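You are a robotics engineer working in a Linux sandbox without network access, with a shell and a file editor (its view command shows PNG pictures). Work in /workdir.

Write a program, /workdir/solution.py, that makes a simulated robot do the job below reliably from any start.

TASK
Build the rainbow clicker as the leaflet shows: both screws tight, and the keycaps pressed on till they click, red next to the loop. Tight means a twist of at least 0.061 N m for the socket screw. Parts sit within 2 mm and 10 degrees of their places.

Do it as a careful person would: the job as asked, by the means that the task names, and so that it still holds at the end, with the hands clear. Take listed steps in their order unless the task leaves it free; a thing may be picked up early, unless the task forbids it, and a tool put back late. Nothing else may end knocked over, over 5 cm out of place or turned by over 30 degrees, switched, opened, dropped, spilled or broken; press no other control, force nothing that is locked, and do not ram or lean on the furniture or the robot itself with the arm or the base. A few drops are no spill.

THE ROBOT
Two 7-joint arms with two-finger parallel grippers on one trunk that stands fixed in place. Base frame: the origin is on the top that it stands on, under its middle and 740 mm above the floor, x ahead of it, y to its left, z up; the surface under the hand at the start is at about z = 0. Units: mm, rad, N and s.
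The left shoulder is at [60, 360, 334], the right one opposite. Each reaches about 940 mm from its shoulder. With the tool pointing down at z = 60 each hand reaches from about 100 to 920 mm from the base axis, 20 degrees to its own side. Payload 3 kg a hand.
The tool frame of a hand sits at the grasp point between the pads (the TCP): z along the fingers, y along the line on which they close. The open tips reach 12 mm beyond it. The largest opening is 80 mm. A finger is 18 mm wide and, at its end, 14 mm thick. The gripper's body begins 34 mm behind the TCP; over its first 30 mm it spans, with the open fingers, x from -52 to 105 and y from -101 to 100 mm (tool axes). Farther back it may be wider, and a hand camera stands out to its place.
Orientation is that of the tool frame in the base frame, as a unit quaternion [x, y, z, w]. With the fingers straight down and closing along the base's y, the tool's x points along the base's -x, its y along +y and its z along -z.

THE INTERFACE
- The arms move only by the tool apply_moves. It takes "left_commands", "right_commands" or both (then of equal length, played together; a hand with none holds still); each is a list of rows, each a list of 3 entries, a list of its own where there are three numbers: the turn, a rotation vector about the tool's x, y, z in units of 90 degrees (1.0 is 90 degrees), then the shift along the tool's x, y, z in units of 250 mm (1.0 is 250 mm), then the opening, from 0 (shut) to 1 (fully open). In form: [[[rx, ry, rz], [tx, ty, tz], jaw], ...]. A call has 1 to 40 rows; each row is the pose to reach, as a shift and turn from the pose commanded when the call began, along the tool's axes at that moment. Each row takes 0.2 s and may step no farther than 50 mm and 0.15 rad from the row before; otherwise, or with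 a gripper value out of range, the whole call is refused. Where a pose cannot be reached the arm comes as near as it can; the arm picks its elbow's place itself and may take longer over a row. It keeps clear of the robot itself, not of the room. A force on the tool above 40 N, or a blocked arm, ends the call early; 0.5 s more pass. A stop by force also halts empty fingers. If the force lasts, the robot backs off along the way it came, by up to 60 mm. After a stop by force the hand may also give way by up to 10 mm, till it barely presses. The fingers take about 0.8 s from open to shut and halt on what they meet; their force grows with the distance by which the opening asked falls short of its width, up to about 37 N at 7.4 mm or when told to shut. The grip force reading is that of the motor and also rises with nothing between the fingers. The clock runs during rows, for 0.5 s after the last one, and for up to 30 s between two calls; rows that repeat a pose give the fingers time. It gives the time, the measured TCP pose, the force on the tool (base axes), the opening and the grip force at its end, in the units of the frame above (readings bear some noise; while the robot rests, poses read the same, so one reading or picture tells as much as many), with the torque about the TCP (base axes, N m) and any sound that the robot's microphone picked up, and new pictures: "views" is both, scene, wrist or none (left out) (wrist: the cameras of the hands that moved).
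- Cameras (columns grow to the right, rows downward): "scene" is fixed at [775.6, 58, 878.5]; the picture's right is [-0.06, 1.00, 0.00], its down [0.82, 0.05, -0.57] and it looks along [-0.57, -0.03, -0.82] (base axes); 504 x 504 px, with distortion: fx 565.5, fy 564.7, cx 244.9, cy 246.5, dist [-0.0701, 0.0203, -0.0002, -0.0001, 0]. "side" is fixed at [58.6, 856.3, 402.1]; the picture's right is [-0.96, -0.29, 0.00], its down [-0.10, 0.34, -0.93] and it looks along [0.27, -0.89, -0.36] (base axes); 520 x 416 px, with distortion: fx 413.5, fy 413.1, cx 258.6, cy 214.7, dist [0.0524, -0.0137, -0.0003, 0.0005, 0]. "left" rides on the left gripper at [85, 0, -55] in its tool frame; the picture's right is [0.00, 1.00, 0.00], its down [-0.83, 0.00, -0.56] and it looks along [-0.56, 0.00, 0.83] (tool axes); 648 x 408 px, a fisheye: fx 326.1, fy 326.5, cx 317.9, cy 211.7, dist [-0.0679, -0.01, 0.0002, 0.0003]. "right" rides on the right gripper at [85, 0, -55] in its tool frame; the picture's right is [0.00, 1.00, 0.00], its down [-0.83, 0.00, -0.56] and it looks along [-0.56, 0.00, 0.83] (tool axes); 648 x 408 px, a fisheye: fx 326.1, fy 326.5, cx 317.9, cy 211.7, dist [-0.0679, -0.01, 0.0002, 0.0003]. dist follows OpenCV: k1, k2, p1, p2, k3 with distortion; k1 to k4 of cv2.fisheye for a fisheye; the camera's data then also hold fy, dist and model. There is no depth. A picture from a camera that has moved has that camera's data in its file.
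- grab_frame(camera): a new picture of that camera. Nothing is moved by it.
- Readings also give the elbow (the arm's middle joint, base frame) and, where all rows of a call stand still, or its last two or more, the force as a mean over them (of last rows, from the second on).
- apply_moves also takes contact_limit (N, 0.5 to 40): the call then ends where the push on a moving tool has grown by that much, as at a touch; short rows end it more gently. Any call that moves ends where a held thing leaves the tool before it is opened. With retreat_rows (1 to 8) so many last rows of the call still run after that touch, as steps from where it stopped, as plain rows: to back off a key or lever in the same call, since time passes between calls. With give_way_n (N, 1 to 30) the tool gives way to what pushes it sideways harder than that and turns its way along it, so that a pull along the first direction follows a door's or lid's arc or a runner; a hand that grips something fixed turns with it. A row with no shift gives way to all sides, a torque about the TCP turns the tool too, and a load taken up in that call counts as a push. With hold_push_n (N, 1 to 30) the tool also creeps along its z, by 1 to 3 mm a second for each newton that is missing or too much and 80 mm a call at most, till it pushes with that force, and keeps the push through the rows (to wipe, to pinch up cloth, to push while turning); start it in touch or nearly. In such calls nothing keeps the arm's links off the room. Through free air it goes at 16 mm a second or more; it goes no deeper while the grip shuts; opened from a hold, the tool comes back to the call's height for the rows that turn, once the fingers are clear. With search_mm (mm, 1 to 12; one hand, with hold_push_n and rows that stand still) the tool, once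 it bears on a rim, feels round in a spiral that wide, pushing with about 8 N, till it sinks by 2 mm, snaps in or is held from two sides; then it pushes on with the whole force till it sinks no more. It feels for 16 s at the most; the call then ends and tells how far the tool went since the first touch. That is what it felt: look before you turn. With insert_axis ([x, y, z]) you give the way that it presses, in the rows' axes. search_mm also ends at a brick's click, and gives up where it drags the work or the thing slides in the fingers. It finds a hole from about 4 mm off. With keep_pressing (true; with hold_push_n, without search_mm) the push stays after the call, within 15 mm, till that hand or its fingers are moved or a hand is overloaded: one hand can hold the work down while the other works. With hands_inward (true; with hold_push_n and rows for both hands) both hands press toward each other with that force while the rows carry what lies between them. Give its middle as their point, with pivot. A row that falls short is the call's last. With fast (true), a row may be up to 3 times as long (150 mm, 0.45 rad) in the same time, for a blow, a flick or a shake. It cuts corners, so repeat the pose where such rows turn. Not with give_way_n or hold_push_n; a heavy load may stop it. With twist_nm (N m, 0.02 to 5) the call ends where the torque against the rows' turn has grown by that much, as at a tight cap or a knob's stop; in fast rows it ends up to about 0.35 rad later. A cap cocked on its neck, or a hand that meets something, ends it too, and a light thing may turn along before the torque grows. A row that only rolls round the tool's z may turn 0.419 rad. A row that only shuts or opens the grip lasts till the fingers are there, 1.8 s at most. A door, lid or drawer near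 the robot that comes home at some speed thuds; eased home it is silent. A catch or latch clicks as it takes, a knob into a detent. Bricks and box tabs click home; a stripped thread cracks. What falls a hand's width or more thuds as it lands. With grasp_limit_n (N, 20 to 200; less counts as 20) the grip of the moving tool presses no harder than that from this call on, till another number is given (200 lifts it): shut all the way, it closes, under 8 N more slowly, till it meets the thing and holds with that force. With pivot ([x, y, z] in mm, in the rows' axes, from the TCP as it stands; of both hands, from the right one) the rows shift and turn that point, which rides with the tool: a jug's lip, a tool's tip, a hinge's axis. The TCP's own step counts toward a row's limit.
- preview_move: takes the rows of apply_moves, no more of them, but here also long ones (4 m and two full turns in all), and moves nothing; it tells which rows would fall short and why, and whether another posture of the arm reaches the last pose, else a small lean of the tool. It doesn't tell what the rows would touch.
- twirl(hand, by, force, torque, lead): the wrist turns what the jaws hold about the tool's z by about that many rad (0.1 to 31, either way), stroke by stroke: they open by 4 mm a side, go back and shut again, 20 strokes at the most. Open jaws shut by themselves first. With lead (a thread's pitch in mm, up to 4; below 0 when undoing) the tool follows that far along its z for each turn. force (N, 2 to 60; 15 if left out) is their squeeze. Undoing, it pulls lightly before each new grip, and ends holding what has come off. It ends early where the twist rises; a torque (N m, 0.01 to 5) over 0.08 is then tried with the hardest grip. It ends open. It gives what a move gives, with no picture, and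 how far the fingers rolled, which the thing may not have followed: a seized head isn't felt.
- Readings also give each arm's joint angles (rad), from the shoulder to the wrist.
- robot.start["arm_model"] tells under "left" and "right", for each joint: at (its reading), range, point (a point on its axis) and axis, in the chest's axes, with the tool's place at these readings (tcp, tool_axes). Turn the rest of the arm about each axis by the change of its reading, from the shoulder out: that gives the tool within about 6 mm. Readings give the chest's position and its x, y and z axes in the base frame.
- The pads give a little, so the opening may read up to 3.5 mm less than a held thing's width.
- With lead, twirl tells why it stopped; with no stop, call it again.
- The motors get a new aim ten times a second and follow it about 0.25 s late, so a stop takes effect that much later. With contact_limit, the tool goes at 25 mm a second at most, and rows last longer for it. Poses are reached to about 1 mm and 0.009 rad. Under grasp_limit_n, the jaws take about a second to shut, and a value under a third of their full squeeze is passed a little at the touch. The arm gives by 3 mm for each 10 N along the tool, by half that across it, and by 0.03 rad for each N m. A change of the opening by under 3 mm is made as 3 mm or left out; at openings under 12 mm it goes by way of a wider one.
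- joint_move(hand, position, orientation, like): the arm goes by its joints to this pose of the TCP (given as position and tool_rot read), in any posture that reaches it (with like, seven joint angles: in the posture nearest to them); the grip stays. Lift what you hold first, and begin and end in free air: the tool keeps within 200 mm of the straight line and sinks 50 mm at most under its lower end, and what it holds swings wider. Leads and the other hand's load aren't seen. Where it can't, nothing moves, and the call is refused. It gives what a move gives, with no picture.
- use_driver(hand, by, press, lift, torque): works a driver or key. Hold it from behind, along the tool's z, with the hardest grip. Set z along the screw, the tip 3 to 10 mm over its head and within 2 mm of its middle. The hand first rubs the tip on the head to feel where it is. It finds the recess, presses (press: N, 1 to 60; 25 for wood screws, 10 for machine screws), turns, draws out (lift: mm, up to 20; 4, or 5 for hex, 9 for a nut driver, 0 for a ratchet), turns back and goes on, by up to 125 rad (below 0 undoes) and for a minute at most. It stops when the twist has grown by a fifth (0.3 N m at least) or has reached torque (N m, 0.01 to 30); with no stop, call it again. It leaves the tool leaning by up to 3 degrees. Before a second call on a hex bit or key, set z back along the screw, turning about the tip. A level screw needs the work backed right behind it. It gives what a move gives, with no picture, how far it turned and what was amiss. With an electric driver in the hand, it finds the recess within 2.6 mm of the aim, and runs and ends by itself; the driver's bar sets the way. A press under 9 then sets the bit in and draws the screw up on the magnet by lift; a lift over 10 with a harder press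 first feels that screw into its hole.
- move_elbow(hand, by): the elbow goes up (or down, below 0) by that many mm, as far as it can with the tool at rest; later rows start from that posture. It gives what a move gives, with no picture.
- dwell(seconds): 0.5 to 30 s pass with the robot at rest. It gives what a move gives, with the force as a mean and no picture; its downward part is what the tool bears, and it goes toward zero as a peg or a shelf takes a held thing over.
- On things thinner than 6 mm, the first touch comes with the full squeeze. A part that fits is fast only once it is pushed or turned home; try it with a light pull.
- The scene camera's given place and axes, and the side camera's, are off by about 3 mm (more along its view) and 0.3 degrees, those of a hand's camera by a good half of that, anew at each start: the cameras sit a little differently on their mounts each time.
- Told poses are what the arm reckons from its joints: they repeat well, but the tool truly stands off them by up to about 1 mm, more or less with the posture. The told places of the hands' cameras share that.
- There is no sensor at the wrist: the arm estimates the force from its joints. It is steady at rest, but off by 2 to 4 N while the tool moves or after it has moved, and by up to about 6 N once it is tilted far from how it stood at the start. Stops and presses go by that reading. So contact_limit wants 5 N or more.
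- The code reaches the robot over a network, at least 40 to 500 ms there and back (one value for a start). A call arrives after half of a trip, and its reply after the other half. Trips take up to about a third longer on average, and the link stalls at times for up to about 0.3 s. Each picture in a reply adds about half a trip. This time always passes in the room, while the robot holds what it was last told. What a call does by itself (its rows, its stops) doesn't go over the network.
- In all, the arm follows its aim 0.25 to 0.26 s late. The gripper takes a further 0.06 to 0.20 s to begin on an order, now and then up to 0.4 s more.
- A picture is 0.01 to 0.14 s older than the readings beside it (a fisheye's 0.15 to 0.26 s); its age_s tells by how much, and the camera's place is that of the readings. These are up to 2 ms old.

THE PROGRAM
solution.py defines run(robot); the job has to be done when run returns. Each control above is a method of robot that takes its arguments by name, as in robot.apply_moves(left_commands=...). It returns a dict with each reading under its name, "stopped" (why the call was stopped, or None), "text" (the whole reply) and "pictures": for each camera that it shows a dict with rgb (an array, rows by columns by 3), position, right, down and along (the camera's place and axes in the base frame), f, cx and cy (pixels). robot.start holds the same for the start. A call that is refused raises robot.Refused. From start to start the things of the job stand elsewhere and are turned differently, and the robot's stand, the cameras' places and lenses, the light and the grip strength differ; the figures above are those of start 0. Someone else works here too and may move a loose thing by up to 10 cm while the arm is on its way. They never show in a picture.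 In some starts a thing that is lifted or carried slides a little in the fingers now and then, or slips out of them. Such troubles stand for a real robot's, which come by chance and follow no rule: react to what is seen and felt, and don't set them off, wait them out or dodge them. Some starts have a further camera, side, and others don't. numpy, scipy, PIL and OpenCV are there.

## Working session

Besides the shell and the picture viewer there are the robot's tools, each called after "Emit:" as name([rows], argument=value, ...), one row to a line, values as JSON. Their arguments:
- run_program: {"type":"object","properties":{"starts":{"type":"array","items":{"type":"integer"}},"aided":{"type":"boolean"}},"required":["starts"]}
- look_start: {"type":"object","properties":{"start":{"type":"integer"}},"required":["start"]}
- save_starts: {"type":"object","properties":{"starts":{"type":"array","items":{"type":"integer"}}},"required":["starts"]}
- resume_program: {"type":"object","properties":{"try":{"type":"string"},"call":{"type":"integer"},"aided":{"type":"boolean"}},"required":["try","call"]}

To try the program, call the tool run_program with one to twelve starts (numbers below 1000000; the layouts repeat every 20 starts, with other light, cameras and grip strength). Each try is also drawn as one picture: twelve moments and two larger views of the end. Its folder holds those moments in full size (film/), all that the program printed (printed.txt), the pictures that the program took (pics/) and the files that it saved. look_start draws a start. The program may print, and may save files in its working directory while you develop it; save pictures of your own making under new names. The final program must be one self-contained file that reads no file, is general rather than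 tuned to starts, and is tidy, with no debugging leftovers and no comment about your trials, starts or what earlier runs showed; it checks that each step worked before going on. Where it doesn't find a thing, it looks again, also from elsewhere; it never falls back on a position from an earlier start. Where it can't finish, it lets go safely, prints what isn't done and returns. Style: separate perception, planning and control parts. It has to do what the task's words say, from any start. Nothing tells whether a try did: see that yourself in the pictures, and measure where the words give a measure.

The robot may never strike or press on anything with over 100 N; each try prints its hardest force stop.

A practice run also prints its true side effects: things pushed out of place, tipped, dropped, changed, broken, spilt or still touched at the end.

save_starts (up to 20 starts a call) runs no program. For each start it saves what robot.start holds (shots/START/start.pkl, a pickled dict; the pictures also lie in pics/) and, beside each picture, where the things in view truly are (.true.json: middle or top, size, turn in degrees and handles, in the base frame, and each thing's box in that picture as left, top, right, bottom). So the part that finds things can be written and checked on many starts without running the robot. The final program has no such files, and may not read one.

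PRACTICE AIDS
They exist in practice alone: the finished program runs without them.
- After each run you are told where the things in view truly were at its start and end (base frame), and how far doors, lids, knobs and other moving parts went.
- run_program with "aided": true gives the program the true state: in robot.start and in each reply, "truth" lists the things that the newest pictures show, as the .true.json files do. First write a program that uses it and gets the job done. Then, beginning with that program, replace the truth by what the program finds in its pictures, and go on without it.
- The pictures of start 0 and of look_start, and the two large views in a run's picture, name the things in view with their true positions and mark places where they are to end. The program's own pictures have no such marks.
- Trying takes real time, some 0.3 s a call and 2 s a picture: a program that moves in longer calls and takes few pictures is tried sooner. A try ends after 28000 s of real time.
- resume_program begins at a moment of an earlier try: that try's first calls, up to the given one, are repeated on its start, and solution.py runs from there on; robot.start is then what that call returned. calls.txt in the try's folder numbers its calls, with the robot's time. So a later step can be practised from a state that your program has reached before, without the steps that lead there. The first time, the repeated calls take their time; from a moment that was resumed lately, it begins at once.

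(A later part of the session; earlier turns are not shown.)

```bash
cd /workdir; cat src/8_steps.py; cat dev/hooks.py
```

```text
# ======================================================================================
# The job: taking parts and putting them down
# ======================================================================================

class Handler(Scout):
    """Takes parts, measures how they sit in the fingers, and puts them down."""

    def __init__(self, robot):
        super().__init__(robot)
        self.fees = dict.fromkeys(HANDS, 0)

    @property
    def loaded(self):
        """The arm that holds a part, if any."""
        return next((arm for arm in self.arms.values() if arm.load), None)

    def fetch(self, kind, tasks):
        """Takes a part in the hold that its tasks need, laying it down on the way if it lies badly."""
        self.fees = self.handling.fees(kind, tasks)
        if self.loaded:
            if self.loaded.load.misses < 2 and self.loaded.hand in self.fees:
                return self.loaded
            self.put_down(self.loaded)
        for _ in range(5):
            part = self.locate(kind)
            try:
                grasps = self.handling.final_grasps(part, self.fees) if part.ready else []
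                return self.pick(part, *self.pilot.take(grasps, f"take the {kind.name}", 110 if kind in STOCK else 500))
            except NoWay:
                grasps = self.handling.interim_grasps(part)
                self.put_down(self.pick(part, *self.pilot.take(grasps, f"get at the {kind.name}")))
        raise Setback(f"cannot get the {kind.name} to lie well")

    def pick(self, part, option, arm):
        kind, (above, grasp) = part.kind, option.poses
        view = arm.look()
        seen, score = refit([view], kind, part.pose)
        if view.sees(part.place) and score < kind.convincing / 2:
            self.handling.failures.append(grasp)
            raise Setback(f"the {kind.name} is no longer where it was")
        if part.ready and grasp.R[2, 2] < -0.99 and kind.faces:
            above, grasp, part.pose = (seen @ part.pose.inverse @ pose for pose in (above, grasp, part.pose))
        arm.move(above)
        arm.settle(grasp)
        if kind is SCREW and part.flat:
            arm.press(2.5)
            part.pose = part.pose.shifted(UP * np.clip(arm.lowest - self.world.floor(part.place), -1.5, 1.5))
            arm.nudge(0.5 * UP)
        arm.grip(0.0)
        part.backing, part.measured, part.flat, part.misses = 2.0, False, False, 0
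        if not 0.4 * kind.width < arm.width < option.opening - 3:
            self.handling.failures.append(grasp)
            raise Setback(f"missed the {kind.name}")
        arm.load, part.held = part, squeezed(kind, arm.pose.inverse @ part.pose)
        arm.move(above, reach=10)
        return arm

    def put_down(self, arm):
        """Frees a hand: the screwdriver goes back in its holder, the plate on its rest, the others on a free spot."""
        part = arm.load
        if part.kind is DRIVER:
            return self.stow(arm)
        if part.kind is TOP_PLATE:
            options = self.handling.homings(self.world.kit @ Pose(PLATE_REST), 30, arm.hand, part)
        else:
            options = self.handling.releases(arm.hand, part, round(arm.width), self.fees)
        option, _ = self.pilot.take(options, f"lay the {part.kind.name} down")
        arm.settle(option.poses[1].shifted(3 * UP), tolerance=1.5)
        arm.press(4)
        return self.let_go(arm)

    def stow(self, arm):
        """Stands the screwdriver in its holder."""
        driver, holder = arm.load, self.world.holder
        option, _ = self.pilot.take(self.handling.homings(holder, HOLDER_HEIGHT + 22, arm.hand, driver), "the holder")
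        view = arm.look()
        self.measure_hold(driver, [view])
        seen = align([view], HOLDER, sweep([view], HOLDER, holder, 9), LEVEL)
        if edge_share([view], HOLDER, seen) > 0.55:
            holder = seen
        self.feel_in(arm, Pose(holder.p, option.poses[1].R @ driver.held.R) @ driver.held.inverse, HOLDER_HEIGHT, 1.5)
        self.let_go(arm, rise=50)
        driver.flat = True

    def let_go(self, arm, rise=28.0):
        part, arm.load = arm.load, None
        part.pose, part.held = arm.pose @ part.held, None
        arm.grip(max(arm.width + 9, 16))
        arm.nudge(UP * rise)
        return part

    def measure_hold(self, part, views):
        """Measures a held part in the last of some views, and rules it out of them all."""
        kind, held = part.kind, fit_hold(views[-1], part.kind, part.held)
        if held is None:
            raise BadHold(f"the {kind.name} has slid in the fingers")
        part.held = held
        for view in views:
            view.cover(kind.boxes(view.tool @ part.held, 0.5))

    def feel_in(self, arm, tool, depth, spread):
        """Lowers the held part by `depth` into its seat, trying a little aside where it meets the rim."""
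        mouth = tool.p[2] + depth
        for offset in np.vstack([np.zeros(3), ring(spread, 0, 4)[[0, 2, 1, 3]], ring(2 * spread, 0, 2), square(2 * spread, 0)]):
            arm.settle(tool.shifted(tool.levelled().R @ offset + UP * (depth + 1.5)))
            for level in sorted({mouth - min(depth, 3), tool.p[2]}, reverse=True):
                arm.press(arm.pose.p[2] - level + 1)
                if arm.pose.p[2] > level + 1.4:
                    break
            else:
                return
            arm.nudge(UP * (mouth + 2 - arm.pose.p[2]))
        self.handling.failures.append(tool)
        raise Setback(f"the {arm.load.kind.name} does not go in")

    def recover(self, setback):
        """Gets the hands off the table after a setback, and takes note of what they have lost."""
        for arm in self.arms.values():
            if arm.load and arm.width > 0.3 * arm.load.kind.width:
                arm.load.misses += 2 if isinstance(setback, (BadHold, NoWay)) else 1
                arm.nudge(UP * 15)
            elif arm.load:
                part = self.let_go(arm, rise=15)
                part.pose = part.kind.standing(part.pose, self.world.floor(part.place))
            elif arm.pose.p[2] < 150:
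                if arm.opening == 0:
                    arm.grip(max(arm.width + 8, 14))
                arm.nudge(UP * 30)


# ======================================================================================
# The job: the steps of the leaflet
# ======================================================================================

# Heights above the top of the case.
SWITCH_SEAT, CAP_SEAT = -5.0, 11.0
LOOSE_SCREW, TIGHT_SCREW = -0.3, -4.5
SOCKET_DEPTH = 3.5
DRIVEN_TIP = TIGHT_SCREW + 16.8 - SOCKET_DEPTH
# The least twist that the arm can tell from its own friction, well above what makes a screw tight (N m).
FIRM_TWIST = 0.25


class Job(Handler):
    """Builds the clicker step by step, checking each step."""

    def measure_case(self, views):
        shape = clicker_shape(self.world.parts, self.world.surface)
        case = align(views, shape, sweep(views, shape, self.world.case), LEVEL, (2, 2, 1.5))
        if edge_share(views, shape, case) < 0.35:
            raise Setback("the case is not where it was")
        self.world.move_case(case)

    def aim(self, arm, tasks, asides=(0,)):
        """Brings the held part over its task and measures both there; gives the tool's poses for the task."""
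        part = arm.load
        option, _ = self.pilot.take(tasks(arm.hand, part), f"bring the {part.kind.name} to its place")
        seats = [self.world.case.inverse @ pose @ part.held for pose in option.poses[1:]]
        views = []
        for aside in asides:
            if aside:
                arm.move(option.poses[0] @ Pose([0, aside, 0]))
            views.append(arm.look())
        self.measure_hold(part, views)
        self.measure_case(views)
        return [self.world.case @ seat @ part.held.inverse for seat in seats]

    def sits(self, views, kind, seat):
        """Whether the views show a part of this kind in a seat."""
        pose = self.world.case @ seat
        if kind is TOP_PLATE:
            seen, score = refit(views, kind, pose)
        else:
            shape = Shape(standing_out(kind, BASE, self.world.surface - seat.p[2]), pitch=kind.shape.pitch)
            seen = align(views, shape, pose, LEVEL)
            score = agreement(views, shape, seen)[0]
        return score > 0.7 * kind.convincing and norm(seen.p - pose.p) < 2

    def confirm(self, arm, seat):
        """Lets go of the held part and checks by eye that it sits in its seat."""
        part = self.let_go(arm)
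        views = [arm.look()]
        while not self.sits(views[-1:], part.kind, seat):
            if len(views) == 4:
                raise Setback(f"the {part.kind.name} does not sit in its place")
            views.append(self.view(self.handling.looks(part.place, views, [part]), f"the {part.kind.name}"))
        part.seat, part.pose = seat, self.world.case @ seat
        self.note(part.kind, [])

    def insert_switch(self, x):
        seat = Pose([x, 0, SWITCH_SEAT])
        tasks = partial(self.handling.placings, seat, 28)
        arm = self.fetch(SWITCH, tasks)
        self.feel_in(arm, *self.aim(arm, tasks), depth=5, spread=1.2)
        self.confirm(arm, seat)

    def mount_plate(self):
        seat = Pose(UP * PLATE_SEAT)
        tasks = partial(self.handling.placings, seat, 26)
        arm = self.fetch(TOP_PLATE, tasks)
        tool, = self.aim(arm, tasks, (-45, 45))
        arm.move(tool.shifted(UP * 20))
        self.feel_in(arm, tool, depth=5, spread=1.2)
        self.confirm(arm, seat)

    def insert_screw(self, x):
        tasks = partial(self.handling.placings, Pose([x, 0, PLATE_SEAT]), 12)
        arm = self.fetch(SCREW, tasks)
        tool, = self.aim(arm, tasks, (10,))
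        arm.move(tool.shifted(UP * 12))
        self.feel_in(arm, tool.shifted(-UP * 3), depth=3, spread=0.7)
        self.confirm(arm, Pose([x, 0, LOOSE_SCREW]))

    def stroke(self, arm, start, angle):
        """Sets the driver in, turns it and comes back. Gives the tip's height and whether the twist got firm."""
        tip = arm.load.held.p
        arm.settle(start, tolerance=0.5)
        arm.nudge(-UP * 7.5, pace=2.5)
        stopped = arm.spin(tip, angle, pace=0.28, twist_nm=FIRM_TWIST)
        if stopped and "twist" not in stopped and "torque" not in stopped:
            raise Setback(f"the {arm.hand} arm was stopped: {stopped}")
        height = self.world.case.inverse(arm.pose(tip))[2]
        if stopped:
            arm.spin(tip, -0.12)
        arm.nudge(UP * 8, pace=4)
        arm.spin(tip, -((start.yaw - arm.pose.yaw + 0.5) % (2 * np.pi) - 0.5))
        return height, bool(stopped)

    def tighten(self, x):
        """Turns a screw till it is down and has twice in a row stopped the driver."""
        tasks = partial(self.handling.strokes, [x, 0, DRIVEN_TIP])
        screw, = [part for part in self.world.parts if part.kind is SCREW and part.seat.p[0] == x]
        arm = self.fetch(DRIVER, tasks)
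        poses = self.aim(arm, tasks)
        heights, firm = [DRIVEN_TIP + screw.seat.p[2] - TIGHT_SCREW], 0
        while firm < 2:
            start = poses[0].shifted(UP * (max(heights[-1], DRIVEN_TIP) + 5 - DRIVEN_TIP))
            height, stopped = self.stroke(arm, start, (len(poses) - 1) * STROKE_STEP)
            heights.append(height)
            firm = (firm + 1) * (stopped and height < DRIVEN_TIP + 1.8)
            patience = 16 // (len(poses) - 1)
            if not firm and len(heights) > patience + 1 and heights[-1 - patience] - height < 0.7:
                self.handling.failures.append(poses[0])
                raise Setback("the screw does not turn")
        screw.seat = Pose([x, 0, TIGHT_SCREW])
        arm.load.misses = 0
        arm.nudge(UP * 20)

    def return_driver(self):
        if self.loaded:
            self.stow(self.loaded)
        driver = self.locate(DRIVER)
        if not driver.ready:
            self.stow(self.pick(driver, *self.pilot.take(self.handling.interim_grasps(driver), "get at the driver")))
            self.return_driver()

    def fit_cap(self, kind):
        seat = Pose([-self.loop_side * POCKETS[CAPS.index(kind)], 0, CAP_SEAT])
        tasks = partial(self.handling.placings, seat, 24)
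        arm = self.fetch(kind, tasks)
        tool, = self.aim(arm, tasks)
        clicks = arm.clicks
        self.feel_in(arm, tool, depth=3, spread=1.0)
        if arm.clicks == clicks and not arm.press_till_click():
            raise Setback(f"the {kind.name} does not click")
        self.confirm(arm, seat)

    def steps(self):
        yield "finding the kit", self.learn_table
        for number, x in enumerate(POCKETS, 1):
            yield f"putting in switch {number}", partial(self.insert_switch, x)
        yield "putting on the top plate", self.mount_plate
        for number, x in enumerate(SCREW_HOLES, 1):
            yield f"putting in screw {number}", partial(self.insert_screw, x)
        for number, x in enumerate(SCREW_HOLES, 1):
            yield f"tightening screw {number}", partial(self.tighten, x)
        yield "putting the screwdriver back", self.return_driver
        for kind in CAPS:
            yield f"pressing on the {kind.name}", partial(self.fit_cap, kind)

    def attempt(self, step, tries=10):
        """Does a step, trying anew after each setback but the last."""
        for remaining in range(tries, 0, -1):
            try:
                return step()
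            except Setback as setback:
                self.recover(setback)
                if remaining == 1:
                    raise

    def withdraw(self):
        """Puts down whatever is still held and takes the hands clear."""
        if self.loaded:
            self.put_down(self.loaded)
        if self.pilot:
            self.pilot.park()

    def build(self):
        steps = list(self.steps())
        try:
            while steps:
                self.attempt(steps[0][1])
                steps.pop(0)
            print("The clicker is built.")
        except Setback as setback:
            print(f"Gave up: {setback}. Not done: {', '.join(name for name, _ in steps)}.")
        try:
            self.attempt(self.withdraw, tries=3)
        except Setback as setback:
            print(f"The hands are not clear: {setback}.")


def run(robot):
    Job(robot).build()
# ---- practice hooks
import pickle, time, sys, traceback
np.set_printoptions(precision=2, suppress=True, linewidth=200)
_log = open('log.txt', 'w'); _S = dict(t=0., n=0, truth=None, t0=time.time(), job=None)
def log(*a): print(f"{_S['t']:6.1f}", *[round(float(x), 2) if isinstance(x, (float, np.floating)) else x for x in a], file=_log, flush=True)
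def P(p): return f"{p.p.round(2)} y{p.yaw/DEG:.1f} t{p.tilt/DEG:.1f}" if p else None
def hook(cls, name):
    def deco(f):
        g = getattr(cls, name) if cls else globals()[name]
        w = lambda *a, **k: f(g, *a, **k)
        setattr(cls, name, w) if cls else globals().__setitem__(name, w)
    return deco
@hook(Arm, 'play')
def _(f, s, *a, **k):
    r = f(s, *a, **k); _S['t'] = s.reply['time_s']
    if r or s.reply.get('heard'): log('   STOP' if r else '   HEARD', s.hand, r, s.reply.get('heard'), s.reading('contact_force'), s.width)
    return r
@hook(Arm, 'look')
def _(f, s):
    v = f(s); v.n = _S['n']; _S['n'] += 1; v.truth = _S['truth'] = s.reply.get('truth'); w = _S['job'].world
    pickle.dump(dict(pic=v.picture, hand=s.hand, p=s.pose.p, R=s.pose.R, width=s.width, mount=s.mount, gains=s.gains, truth=v.truth, t=_S['t'],
                     kit=w and (w.kit.p, w.kit.R), case=w and (w.case.p, w.case.R), q=s.joints, held=s.load and (s.load.kind.name, s.load.held.p, s.load.held.R)), open(f'v{v.n:03d}.pkl', 'wb'))
    return v
@hook(Arm, 'can_pass')
def _(f, s, poses):
    g = s.robot.preview_move; box = []
    class Spy:
        Refused = s.robot.Refused
        def preview_move(_, **k):
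            try: box.append(g(**k))
            except Exception as e: box.append(dict(text=repr(e))); raise
            return box[-1]
    real = s.robot; s.robot = Spy()
    try: r = f(s, poses)
    finally: s.robot = real
    if not r: log('   preview no', s.hand, P(poses[-1]), box[-1]['text'][27:130].replace('\n', ' '))
    return r
@hook(Arm, 'change_posture')
def _(f, s, target, q):
    q0 = s.joints; r = f(s, target, q); _S['t'] = s.reply['time_s']; log('   posture', s.hand, r, q0, q, s.joints); return r
@hook(Pilot, 'take')
def _(f, s, options, what, *x):
    t = time.process_time(); o, a = f(s, options, what, *x); t = time.process_time() - t
    if not what.startswith(('see the kit', 'park', 'see the table')) or t > 2: log('  take', what, o.hand, f'c{o.cost:.0f}', P(o.poses[-1]), a.joints.round(1), f'cpu{t:.1f}')
    return o, a
@hook(Scout, '__init__')
def _(f, s, robot): f(s, robot); _S['job'] = s
_old = Setback.__init__
def _new(s, *a): _old(s, *a); log('SETBACK', *a, f"v{_S['n']-1}")
Setback.__init__ = _new
def T(kind, place):
    nm = {'switch': 'key switch', 'screw': 'socket screw', 'screwdriver': 'hex screwdriver', 'top plate': 'top plate'}.get(kind.name, 'keycap')
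    ts = [t for t in _S['truth'] or [] if t['name'] == nm]
    if not ts: return ''
    t = min(ts, key=lambda t: norm(place - t['centre'])); return f"TRUE {(t['centre'] - place).round(1)} y{t['yaw']} t{t['tilt']}"
def C(kind, pose): return pose(UP * (kind.corners[:, 2].max() + kind.corners[:, 2].min()) / 2)
@hook(None, 'fit_part')
def _(f, views, kind, place, world):
    r = f(views, kind, place, world); log('  fit', kind.name, [v.n for v in views], P(r[0]), f's{r[1]:.2f}', r[2], T(kind, C(kind, r[0]))); return r
@hook(Scout, 'learn_table')
def _(f, s):
    f(s); log('kit', P(s.world.kit), ' '.join(f'{p.kind.name[:3]}{p.place[:2].round()}{p.backing:.2f}' for p in s.world.parts))
_last = {}
@hook(None, 'align')
def _(f, views, shape, pose, *a, **k):
    r = f(views, shape, pose, *a, **k); fr = sys._getframe(2).f_code.co_name
    fr = sys._getframe(3).f_code.co_name if fr == 'refit' else fr
    if fr not in ('fit_part', 'examine', '<listcomp>', 'fit_plate'):
        kind = next((k for k in [SWITCH, SCREW, TOP_PLATE, DRIVER] + CAPS if k.shape is shape), None)
        log('   ', fr, f'v{views[-1].n}', 'd', ((r.p - pose.p) @ views[-1].tool.levelled().R), (pose.twist_to(r)[3:] / DEG).round(1), f'ag{agreement(views, shape, r)[0]:.2f} es{edge_share(views, shape, r):.2f}', T(kind, C(kind, r)) if kind else '')
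        pickle.dump((views[-1].n, fr, shape.solids, shape.marks, shape.pitch, r.p, r.R), open('fits.pkl', 'ab'))
    return r
@hook(Arm, 'press')
def _(f, s, depth):
    z = s.pose.p[2]; r = f(s, depth); log('    press', depth, 'went', z - s.pose.p[2], 'to', s.pose.p[2] - _S['job'].world.kit.p[2], s.reading('contact_force'), s.width); return r
@hook(Arm, 'grip')
def _(f, s, o):
    f(s, o)
    if o == 0: log('    grip', s.width, s.reading('contact_force'), s.reading('finger_force'))
KINDS = {k.name: k for k in [SWITCH, SCREW, TOP_PLATE, DRIVER] + CAPS}
def enc(x):
    if isinstance(x, Kind): return ('K', x.name)
    if isinstance(x, (Pose, Box, Part, World)): return ('O', type(x).__name__, {k: enc(v) for k, v in vars(x).items()})
    return [enc(v) for v in x] if isinstance(x, list) else x
def dec(x):
    if isinstance(x, tuple) and x[0] == 'K': return KINDS[x[1]]
    if isinstance(x, tuple) and x[0] == 'O': o = object.__new__(globals()[x[1]]); vars(o).update({k: dec(v) for k, v in x[2].items()}); return o
    return [dec(v) for v in x] if isinstance(x, list) else x
@hook(Job, 'attempt')
def _(f, s, step, **k):
    n = _S['step'] = _S.get('step', -1) + 1; arg = getattr(step, 'args', [''])[-1]
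    _S['t'] = max(a.reply['time_s'] for a in s.arms.values())
    log('STEP', n, getattr(step, 'func', step).__name__, getattr(arg, 'name', arg), f"real {time.time() - _S['t0']:.0f}")
    if s.world: pickle.dump(dict(step=n, t=_S['t'], world=enc(s.world), loop=s.loop_side, active=s.pilot.active, arms={h: (a.mount, a.gains, a.opening, bool(a.load)) for h, a in s.arms.items()}), open(f's{n}.pkl', 'wb'))
    return f(s, step, **k)
RESUME = None
@hook(Job, 'steps')
def _(f, s):
    steps = list(f(s))
    if RESUME:
        d = pickle.loads(RESUME[0]); s.world = dec(d['world']); s.loop_side = d['loop']; s.surveys = 1; _S['step'] = d['step'] - 1
        pl = Planner(s.chains, s.world); s.handling, s.pilot = Handling(pl), Pilot(s.arms, pl, d['active'])
        for h, (m, g, o, l) in d['arms'].items():
            a = s.arms[h]; a.mount, a.gains, a.opening = m, g, o; a.load = next(p for p in s.world.parts if p.held) if l else None
        steps = steps[d['step']:RESUME[1]]
    return steps
@hook(None, 'run')
def _(f, robot):
    try: f(robot)
    except Exception as e: log(traceback.format_exc()); print('CRASH', repr(e)[:150])
@hook(Scout, 'feel_case')
def _(f, s, hand):
    r = f(s, hand); log('  felt', hand, r, 'case z', s.world.case.p[2]); return r
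@hook(None, 'loop_side')
def _(f, views, case):
    log('  loop', [round(edge_share(views, LOOP, case @ Pose([111 * side, 0, 0])), 2) for side in (-1, 1)]); return f(views, case)
@hook(Arm, 'spin')
def _(f, s, tip, angle, **k):
    c = _S['job'].world.case; a = c.inverse(s.pose(tip)); F = s.reading('contact_force'); y = s.pose.yaw; t = s.twist
    r = f(s, tip, angle, **k)
    if angle > -0.2: log('    spin', a.round(1), F, '->', c.inverse(s.pose(tip)).round(1), s.reading('contact_force'), 'tw', t, s.twist, 'by', (y - s.pose.yaw + .5) % 6.283 - .5)
    return r
```

```bash
cd /workdir; cat src/3_parts.py; cat src/2_scene.py
```

```text
# ======================================================================================
# Perception: the loose parts
# ======================================================================================

@dataclass(eq=False)
class Kind:
    """What all parts of one sort share."""
    name: str
    shape: Shape
    cues: list  # what it is spotted by: a paint, the heights where that may lie, its size and its weight
    convincing: float  # the agreement with pictures from which it counts as found
    middle: np.ndarray
    waist: np.ndarray  # where it is gripped to be laid down elsewhere
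    hold: Pose  # its pose in the hand when it is built in or used
    width: float  # across that hold
    faces: int  # how often it looks the same round its axis; 0 if it is round
    rests: tuple  # the tilts at which it lies on a level top, first the one to take it from
    leans: tuple = ()  # groups of tilts at which it may lean on something

    @cached_property
    def corners(self):
        return np.vstack([corners for _, corners in self.shape.solids])

    def boxes(self, pose, margin=0.0):
        return [Box(pose, corners.min(0), corners.max(0), margin) for _, corners in self.shape.solids]

    def posed(self, place, axes):
        return Pose(place - axes @ self.middle, axes)

    def standing(self, pose, floor):
        """The pose moved up or down till the part touches a floor."""
        return pose.shifted(UP * (floor - pose(self.corners)[:, 2].min()))


def hanging(depth):
    """The pose in the hand of an upright part whose origin is that far beyond the grasp point."""
    return Pose(UP * depth, tool_axes(0))


SWITCH_BODY = [("black", square(11.6, 0), square(14, 1.2), square(14, 5))]
SWITCH_TOP = [("black", square(15.8, 5), square(15.8, 5.8)),
              ("grey", square(13.9, 5.8), square(13.9, 10.5), square(12, 11.6))]
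SWITCH_STEM = [("stem", square(6.5, 11.6), square(6.5, 15.4)), ("stem", ring(2, 15.4, 8), ring(2, 18.6, 8))]
SWITCH = Kind(
    "switch", Shape(SWITCH_BODY + SWITCH_TOP + SWITCH_STEM, pitch=1.2),
    [("stem", (4, 9, 14), 7, 0.7), ("black", (4, 10), 15, 0.7)],
    convincing=0.3, middle=UP * 9.3, waist=UP * 8, hold=hanging(19.4), width=13.9, faces=4,
    rests=(0, 100, 123), leans=((18, 36), (56, 114)))
SCREW = Kind(
    "screw", Shape([("steel", ring(2.3, 0), ring(2.3, 12)), ("steel", ring(4.05, 12), ring(4.05, 16.8))], pitch=1.0),
    [("steel", (4,), 12, 1)], convincing=0.25, middle=UP * 10, waist=UP * 14.4,
    hold=Pose([4.0, 0, 10.1], tool_axes(0, 50 * DEG).T) @ Pose(UP * -14.4), width=8.1, faces=0,
    rests=(80, 180), leans=((0, 20, 35, 50), (65, 80, 95), (110, 125, 140)))
CAPS = [Kind(
    f"{colour} keycap",
    Shape([(colour, square(21, 0, 2.8), square(21.8, 1, 2.8), square(21.1, 11.5, 2.8), square(19, 13, 2.3))],
          [square(20.2, 12.4, 2.5)]),
    [(colour, (8,), 22, 1)], convincing=0.45, middle=UP * 6.5, waist=UP * 7, hold=hanging(15), width=21.8, faces=4,
    rests=(0, 92), leans=((15, 28), (42, 60))) for colour in CAP_COLOURS]
TOP_PLATE = Kind(
    "top plate", PLATE, [("teal", (6, 15), 38, 1)], convincing=0.3, middle=UP * -3, waist=UP * -3, hold=hanging(6.5),
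    width=38, faces=2, rests=(0,), leans=((0, 10),))
DRIVER = Kind(
    "screwdriver",
    Shape([("plain", ring(1.9, 0), ring(2, 45)), ("plain", ring(8.2, 103), ring(8.2, 105)),
           ("green", hexagon(8, 45), hexagon(13.8, 54), hexagon(13.8, 97), hexagon(10, 103))]),
    [("green", (12,), 24, 1)], convincing=0.3, middle=UP * 75, waist=UP * 85, hold=hanging(85), width=24, faces=6,
    rests=(0, 90))


@dataclass(eq=False)
class Part:
    """A part on the table, in a hand or built in."""
    kind: Kind
    pose: Pose
    backing: float = 0.0  # how many views show something like it there
    measured: bool = False
    flat: bool = False
    held: Pose = None  # its pose in the hand
    seat: Pose = None  # its pose in the case
    misses: int = 0  # how often its use has failed since it was last taken

    @property
    def place(self):
        return self.pose(self.kind.middle)

    @property
    def ready(self):
        """Whether it lies so that it can be taken in the hold in which it is built in."""
        return self.kind is TOP_PLATE or (self.flat and abs(self.pose.tilt - self.kind.rests[0] * DEG) < 0.06)


def standing_out(kind, seat, surface):
    """The solids of a part in a seat, as far as they stand above a surface."""
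    return [(paint, np.maximum(seat(corners), [-np.inf, -np.inf, surface]))
            for paint, corners in kind.shape.solids if seat(corners)[:, 2].max() > surface + 0.5]


def clicker_shape(parts, surface):
    """What shows of the case and of those parts that are built in, in the case's frame."""
    solids = [solid for part in parts if part.seat for solid in standing_out(part.kind, part.seat, surface)]
    return plate_shape(surface, solids) if surface else case_shape(solids)


def spots(views, paint, ground, heights, size, blinds):
    """How surely the views show a patch of a paint, of about that size, over each point of a 2 mm grid."""
    points = ground + np.reshape(heights, (-1, 1, 1, 1)) * UP
    total = weight = 0.0
    for view in views:
        sure = view.glitter() if paint == "steel" else view.paint(paint)
        shown = np.float32(cv2.erode(view.uncovered(blinds), np.ones((7, 7) if paint == "steel" else (3, 3))))
        pixels, nearness = view.project(points), np.float32(view.scale(ground) ** 0.5)
        total += nearness * view.sample(sure * shown, pixels)
        weight += nearness * view.sample(shown, pixels)
    sure = np.max([cv2.GaussianBlur(layer, (0, 0), size / 8) for layer in total / (weight + 0.05 * len(views))], 0)
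    return sure - cv2.morphologyEx(sure, cv2.MORPH_OPEN, np.ones((size // 2 + 9,) * 2))


def sightings(views, kind, world, low=(-90, -570), high=(640, 570)):
    """Places between two corners of the table that show something like the part, with how surely they do."""
    xs, ys = (np.arange(a, b, 2.0) for a, b in zip(low, high))
    ground = lattice(xs, ys, [0]).reshape(len(xs), len(ys), 3)
    ground[..., 2] = world.floor(ground, [TOP_PLATE.boxes(plate.pose)[0] for plate in world.loose(TOP_PLATE)])
    sure = sum(share * spots(views, paint, ground, heights, size, world.blinds(kind, paint))
               for paint, heights, size, share in kind.cues)
    if any(paint not in PAINTS for paint, *_ in kind.cues):
        sure[np.any([box.distance(ground) < 15 for box in world.base_plates], 0)] *= 0.7
    peaks = (sure >= cv2.dilate(sure, np.ones((15, 15)))) & (sure > 0.2)
    return sorted(zip(ground[peaks] + UP * np.mean(kind.cues[0][1]), sure[peaks]), key=lambda entry: -entry[1])


def attitudes(kind, tilts, spun):
    """Axes for a part at some tilts (degrees), toward all headings and, if spun, all round its own axis."""
    period = 360 / kind.faces if kind.faces else 1
    for tilt in tilts:
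        if tilt % 180 == 0:
            angles = lattice([0], [tilt], np.arange(0, period, 11.25))
        elif spun and kind.faces:
            angles = lattice(np.arange(0, 360, 30), [tilt], np.arange(0, period, 22.5))
        else:
            angles = lattice(np.arange(0, 360, 15), [tilt], [0])
        yield from (leaning(*triple) for triple in angles * DEG)


def refit(views, kind, pose):
    """The pose of a part that should be about where it is expected, and how well the views bear it out."""
    if kind is TOP_PLATE:
        pose = align(views, PLATE, sweep(views, PLATE, pose), LEVEL)
        return pose, edge_share(views, PLATE, pose) - 0.2
    pose = align(views, kind.shape, pose, LEVEL)
    return pose, agreement(views, kind.shape, pose)[0]


def fit_hold(view, kind, held):
    """The pose in the hand of a part that was taken in a known hold, or None if it has left that hold."""
    expected = view.tool @ held
    draw = partial(align, [view], kind.shape, axes=view.tool.R)
    if kind is TOP_PLATE:
        pose = draw(sweep([view], PLATE, expected), (3, 1, 1, 0.02, 0.1, 0.02), (6, 4, 3, 2, 2, 1.5))
    elif kind is DRIVER:
        pose = draw(expected, (8, 1, 8, 0.01, 0.1, 0.01), (12, 10, 8, 6, 4, 3, 2, 2))
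        if norm(pose.p - expected.p) < 2:
            pose = Pose(draw(expected, (2, 1, 0.01, 0.01, 0.03, 1e-3)).p, expected.R)
    else:
        pose = draw(expected, (1, 0.2, 1, 1e-3, 1e-3, 1e-3) if kind is SCREW else (3, 1, 0.01, 1e-4, 1e-4, 1e-4))
        if norm(pose.p - expected.p) > 2:
            return None
    return view.tool.inverse @ pose if agreement([view], kind.shape, pose)[0] > kind.convincing / 2 else None


def fit_plate(views, floor):
    """The pose of the top plate wherever it has come to lie, and how well the views bear it out."""
    poses = filter(None, [spot_plate(views, floor + height) for height in (6, 10, 15, 22)])
    poses = [align(views, PLATE, sweep(views, PLATE, pose), FREE, (8, 6, 4, 3, 2, 2)) for pose in poses]
    return max([refit(views, TOP_PLATE, pose) for pose in poses], key=lambda fit: fit[1], default=(None, 0))


def fit_part(views, kind, place, world):
    """The pose of a part near a place, how well the views bear it out, and whether it lies flat."""
    if kind is TOP_PLATE:
        return *fit_plate(views, world.floor(place)), True
    shape, across = kind.shape, np.arange(-7.5, 7.6, kind.shape.pitch)
    fits = []
    for tilt, floor in lattice(kind.rests, np.unique(world.floor(place + ring(10, 0)))):
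        poses = [kind.standing(kind.posed(place, axes), floor) for axes in attitudes(kind, [tilt], False)]
        for pose in search(views, shape, poses, lattice(across, across, [0]), keep=3):
            pose = align(views, shape, pose, LEVEL)
            flat = world.bears(kind, pose, floor)
            doubt = 0.1 * (not flat) + 0.04 * (tilt != kind.rests[0])
            fits.append((pose, agreement(views, shape, pose)[0] - doubt, flat))
    if world.uneven(place) or max(fit[1] for fit in fits) < kind.convincing + 0.15:
        for tilts in kind.leans:
            poses = [kind.posed(place, axes) for axes in attitudes(kind, tilts, True)]
            poses = search(views, shape, poses, lattice(across, across, across[::2]), keep=8)
            for pose in search(views, shape, poses, lattice(*[np.arange(-1, 1.1, 0.5)] * 3), keep=2):
                pose = align(views, shape, pose)
                doubt = 0.06 if world.props(kind, pose) else 0.2
                fits.append((pose, agreement(views, shape, pose)[0] - doubt, False))
    return max(fits, key=lambda fit: fit[1])


# ======================================================================================
# Perception: the kit and what stands round it
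# ======================================================================================

MAT_THICKNESS = 8.0
CASE_HEIGHT = 16.0
PLATE_REST = np.array([0.0, 90.0, 15.0])
PLATE_SEAT = 7.5
POCKETS = 26.0 * (np.arange(6) - 2.5)
SCREW_HOLES = (-94.0, 94.0)
HOLDER_PLACE = np.array([235.0, 135.0, 0.0])
HOLDER_HEIGHT = 34.0


def plate_shape(top=0.0, solids=()):
    slab = "teal", oblong(208, 38, top - 6, 5), oblong(208, 38, top - 0.6, 5), oblong(207, 37, top, 4.5)
    marks = [square(14.6, top, x=x) for x in POCKETS] + [ring(2.55, top, x=x) for x in SCREW_HOLES]
    return Shape([slab, *solids], marks, pitch=2)


def case_shape(solids=()):
    marks = [square(14.3, 0, x=x) for x in POCKETS] + [ring(2.3, 1.5, x=x) for x in SCREW_HOLES]
    pads = [oblong(16, 34, 1.5, 3, x) for x in SCREW_HOLES]
    return Shape(solids, marks + pads + [oblong(208, 38, 0, 5)], pitch=2)


PLATE = plate_shape()
LOOP = Shape(marks=[ring(9.3, -0.5), ring(4.3, -0.5)])
HOLDER = Shape([("black", square(22, 0, 3), square(22, HOLDER_HEIGHT, 3))], [ring(2.3, HOLDER_HEIGHT)], pitch=1)


def consensus(views, paint, points):
    """How surely the views that see each point show the paint there, and how many see it."""
    count = sum(view.sees(points) for view in views)
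    return sum(view.read(view.paint(paint), points) for view in views) / np.maximum(count, 1), count


def spot_plate(views, height):
    """The rough pose of the top plate, or None."""
    xs, ys = np.arange(0, 650, 2.0), np.arange(-550, 550, 2.0)
    sure, _ = consensus(views, "teal", lattice(xs, ys, [height]))
    mask = np.uint8(sure.reshape(len(xs), len(ys)).T > 0.45)
    mask = cv2.morphologyEx(mask, cv2.MORPH_CLOSE, np.ones((3, 3)))
    found = []
    for contour in cv2.findContours(mask, cv2.RETR_EXTERNAL, cv2.CHAIN_APPROX_SIMPLE)[0]:
        centre, (length, width), angle = cv2.minAreaRect(np.float32(contour * 2 + [xs[0], ys[0]]))
        if length < width:
            length, width, angle = width, length, angle + 90
        error = np.hypot(length - 208, 2 * (width - 38))
        found.append((error, Pose([*centre, height], leaning(angle * DEG % np.pi - np.pi))))
    error, pose = min(found, key=lambda entry: entry[0], default=(np.inf, None))
    return pose if error < 40 else None


def calibrate(views, shapes, poses, height_slack):
    """Fits level things, whose heights may be off by so much, and the cameras' mounts to all views together.

    Gives the things' poses and, for each hand, the twist from its camera's told pose to the true one.
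    """
    mount_at = {hand: 6 * (len(shapes) + index) for index, hand in enumerate(HANDS)}
    first_view = 6 * (len(shapes) + len(HANDS))
    slack = np.r_[np.tile([50, 50, height_slack, 1e-5, 1e-5, 1], len(shapes)),
                  np.tile([0.8] * 3 + [0.005] * 3, len(HANDS)),
                  np.tile([0.4] * 3 + [0.0005] * 3, len(views))]
    expected = np.zeros(len(slack))
    for view in views:
        expected[mount_at[view.hand]:][:3] = view.told.inverse(view.tool(CAMERA_PLACE))
    state = expected.copy()
    for reach in (5, 4, 3, 3, 2, 2, 1.5, 1.5):
        matrix, pull = np.diag(1 / slack ** 2), (expected - state) / slack ** 2
        for number, view in enumerate(views):
            mount, sway = mount_at[view.hand], first_view + 6 * number
            view.camera = view.told.nudged(state[mount:][:6] + state[sway:][:6])
            for index, shape in enumerate(shapes):
                pose = poses[index].nudged(state[6 * index:][:6])
                points, gains, offsets, _ = shape.misfit(view, pose, reach)
                rows = np.zeros((len(offsets), len(state)))
                rows[:, 6 * index:6 * index + 6] = twist_gains(pose, points, gains)
                rows[:, mount:mount + 6] = rows[:, sway:sway + 6] = -twist_gains(view.camera, points, gains)
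                weighted = rows.T * robust_weights(offsets, reach)
                matrix += weighted @ rows
                pull += weighted @ offsets
        state += np.linalg.solve(matrix, pull)
    return ([pose.nudged(state[6 * index:][:6]) for index, pose in enumerate(poses)],
            {hand: state[at:at + 6] for hand, at in mount_at.items()})


def loop_side(views, case):
    """The sign of the case's x at the end that has the loop."""
    return max((-1, 1), key=lambda side: edge_share(views, LOOP, case @ Pose([111 * side, 0, 0])))


def white_balance(views, kit):
    """The gains that make the mat grey in these views."""
    points = kit(lattice(np.arange(-250, 251, 20), [-40, 35, 50, 160], [0]))
    colours = np.vstack([view.read(view.rgb, points)[view.sees(points)] for view in views])
    colours = colours[colours.max(1) <= max(245, np.percentile(colours.max(1), 20))] + 1
    return np.float32(1 / np.median(colours / colours.mean(1, keepdims=True), 0))


LEAFLET_WIDTH, LEAFLET_HEIGHT, LEAFLET_LEAN = 420.0, 305.0, 30 * DEG


def find_leaflet(views, kit):
    """The frame at the middle of the leaflet's foot, with z up along the sheet."""
    def border(inset):
        side = LEAFLET_WIDTH / 2 - inset
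        return np.vstack([lattice([0], np.linspace(-200, 200, 21), [inset]),
                          lattice([0], [-side, side], np.linspace(10, 130, 7))])

    def contrast(trial):
        axes = np.array([leaning(yaw, LEAFLET_LEAN) for yaw in trial[:, 2]])
        places = np.c_[trial[:, :2], np.full(len(trial), kit.p[2] - MAT_THICKNESS)]
        outer, inner = (consensus(views, "wood", border(s * gap) @ axes.transpose(0, 2, 1) + places[:, None])
                        for s in (-1, 1))
        return ((outer[0] - inner[0]) * (outer[1] > 0) * (inner[1] > 0)).mean(1)

    best = np.r_[kit([0, 270, 0])[:2], 0]
    for gap, counts, steps in ((10, (10, 10, 5), (10, 20, 0.07)), (4, (4, 6, 4), (3, 4, 0.015))):
        trials = best + lattice(*[np.arange(-n, n + 1) * step for n, step in zip(counts, steps)])
        best = trials[contrast(trials).argmax()]
    return Pose([*best[:2], kit.p[2] - MAT_THICKNESS], leaning(best[2], LEAFLET_LEAN))


def find_cloths(views, kit):
    """Boxes round the cloths that lie beside the mat."""
    table = kit.p[2] - MAT_THICKNESS
    xs, ys, zs = np.arange(0, 700, 8.0), np.arange(-750, 750, 8.0), table + np.arange(10, 100, 10.0)
    sure, count = consensus(views, "yellow", lattice(xs, ys, zs))
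    filled = ((sure > 0.7) & (count >= 2)).reshape(len(xs), len(ys), len(zs))
    mask = cv2.morphologyEx(np.uint8(filled[:, :, 1:3].any(2).T), cv2.MORPH_OPEN, np.ones((3, 3)))
    boxes = []
    for contour in cv2.findContours(mask, cv2.RETR_EXTERNAL, cv2.CHAIN_APPROX_SIMPLE)[0]:
        if cv2.contourArea(contour) > 40:
            within = cv2.drawContours(np.zeros_like(mask), [contour], 0, 1, -1).T > 0
            top = zs[filled[within].mean(0) > 0.15].max() + 5
            centre, size, angle = cv2.minAreaRect(np.float32(contour * 8 + [xs[0], ys[0]]))
            half = np.array(size) / 2
            boxes.append(Box(Pose([*centre, 0], leaning(angle * DEG)), [*-half, table], [*half, top], 3))
    return boxes
```

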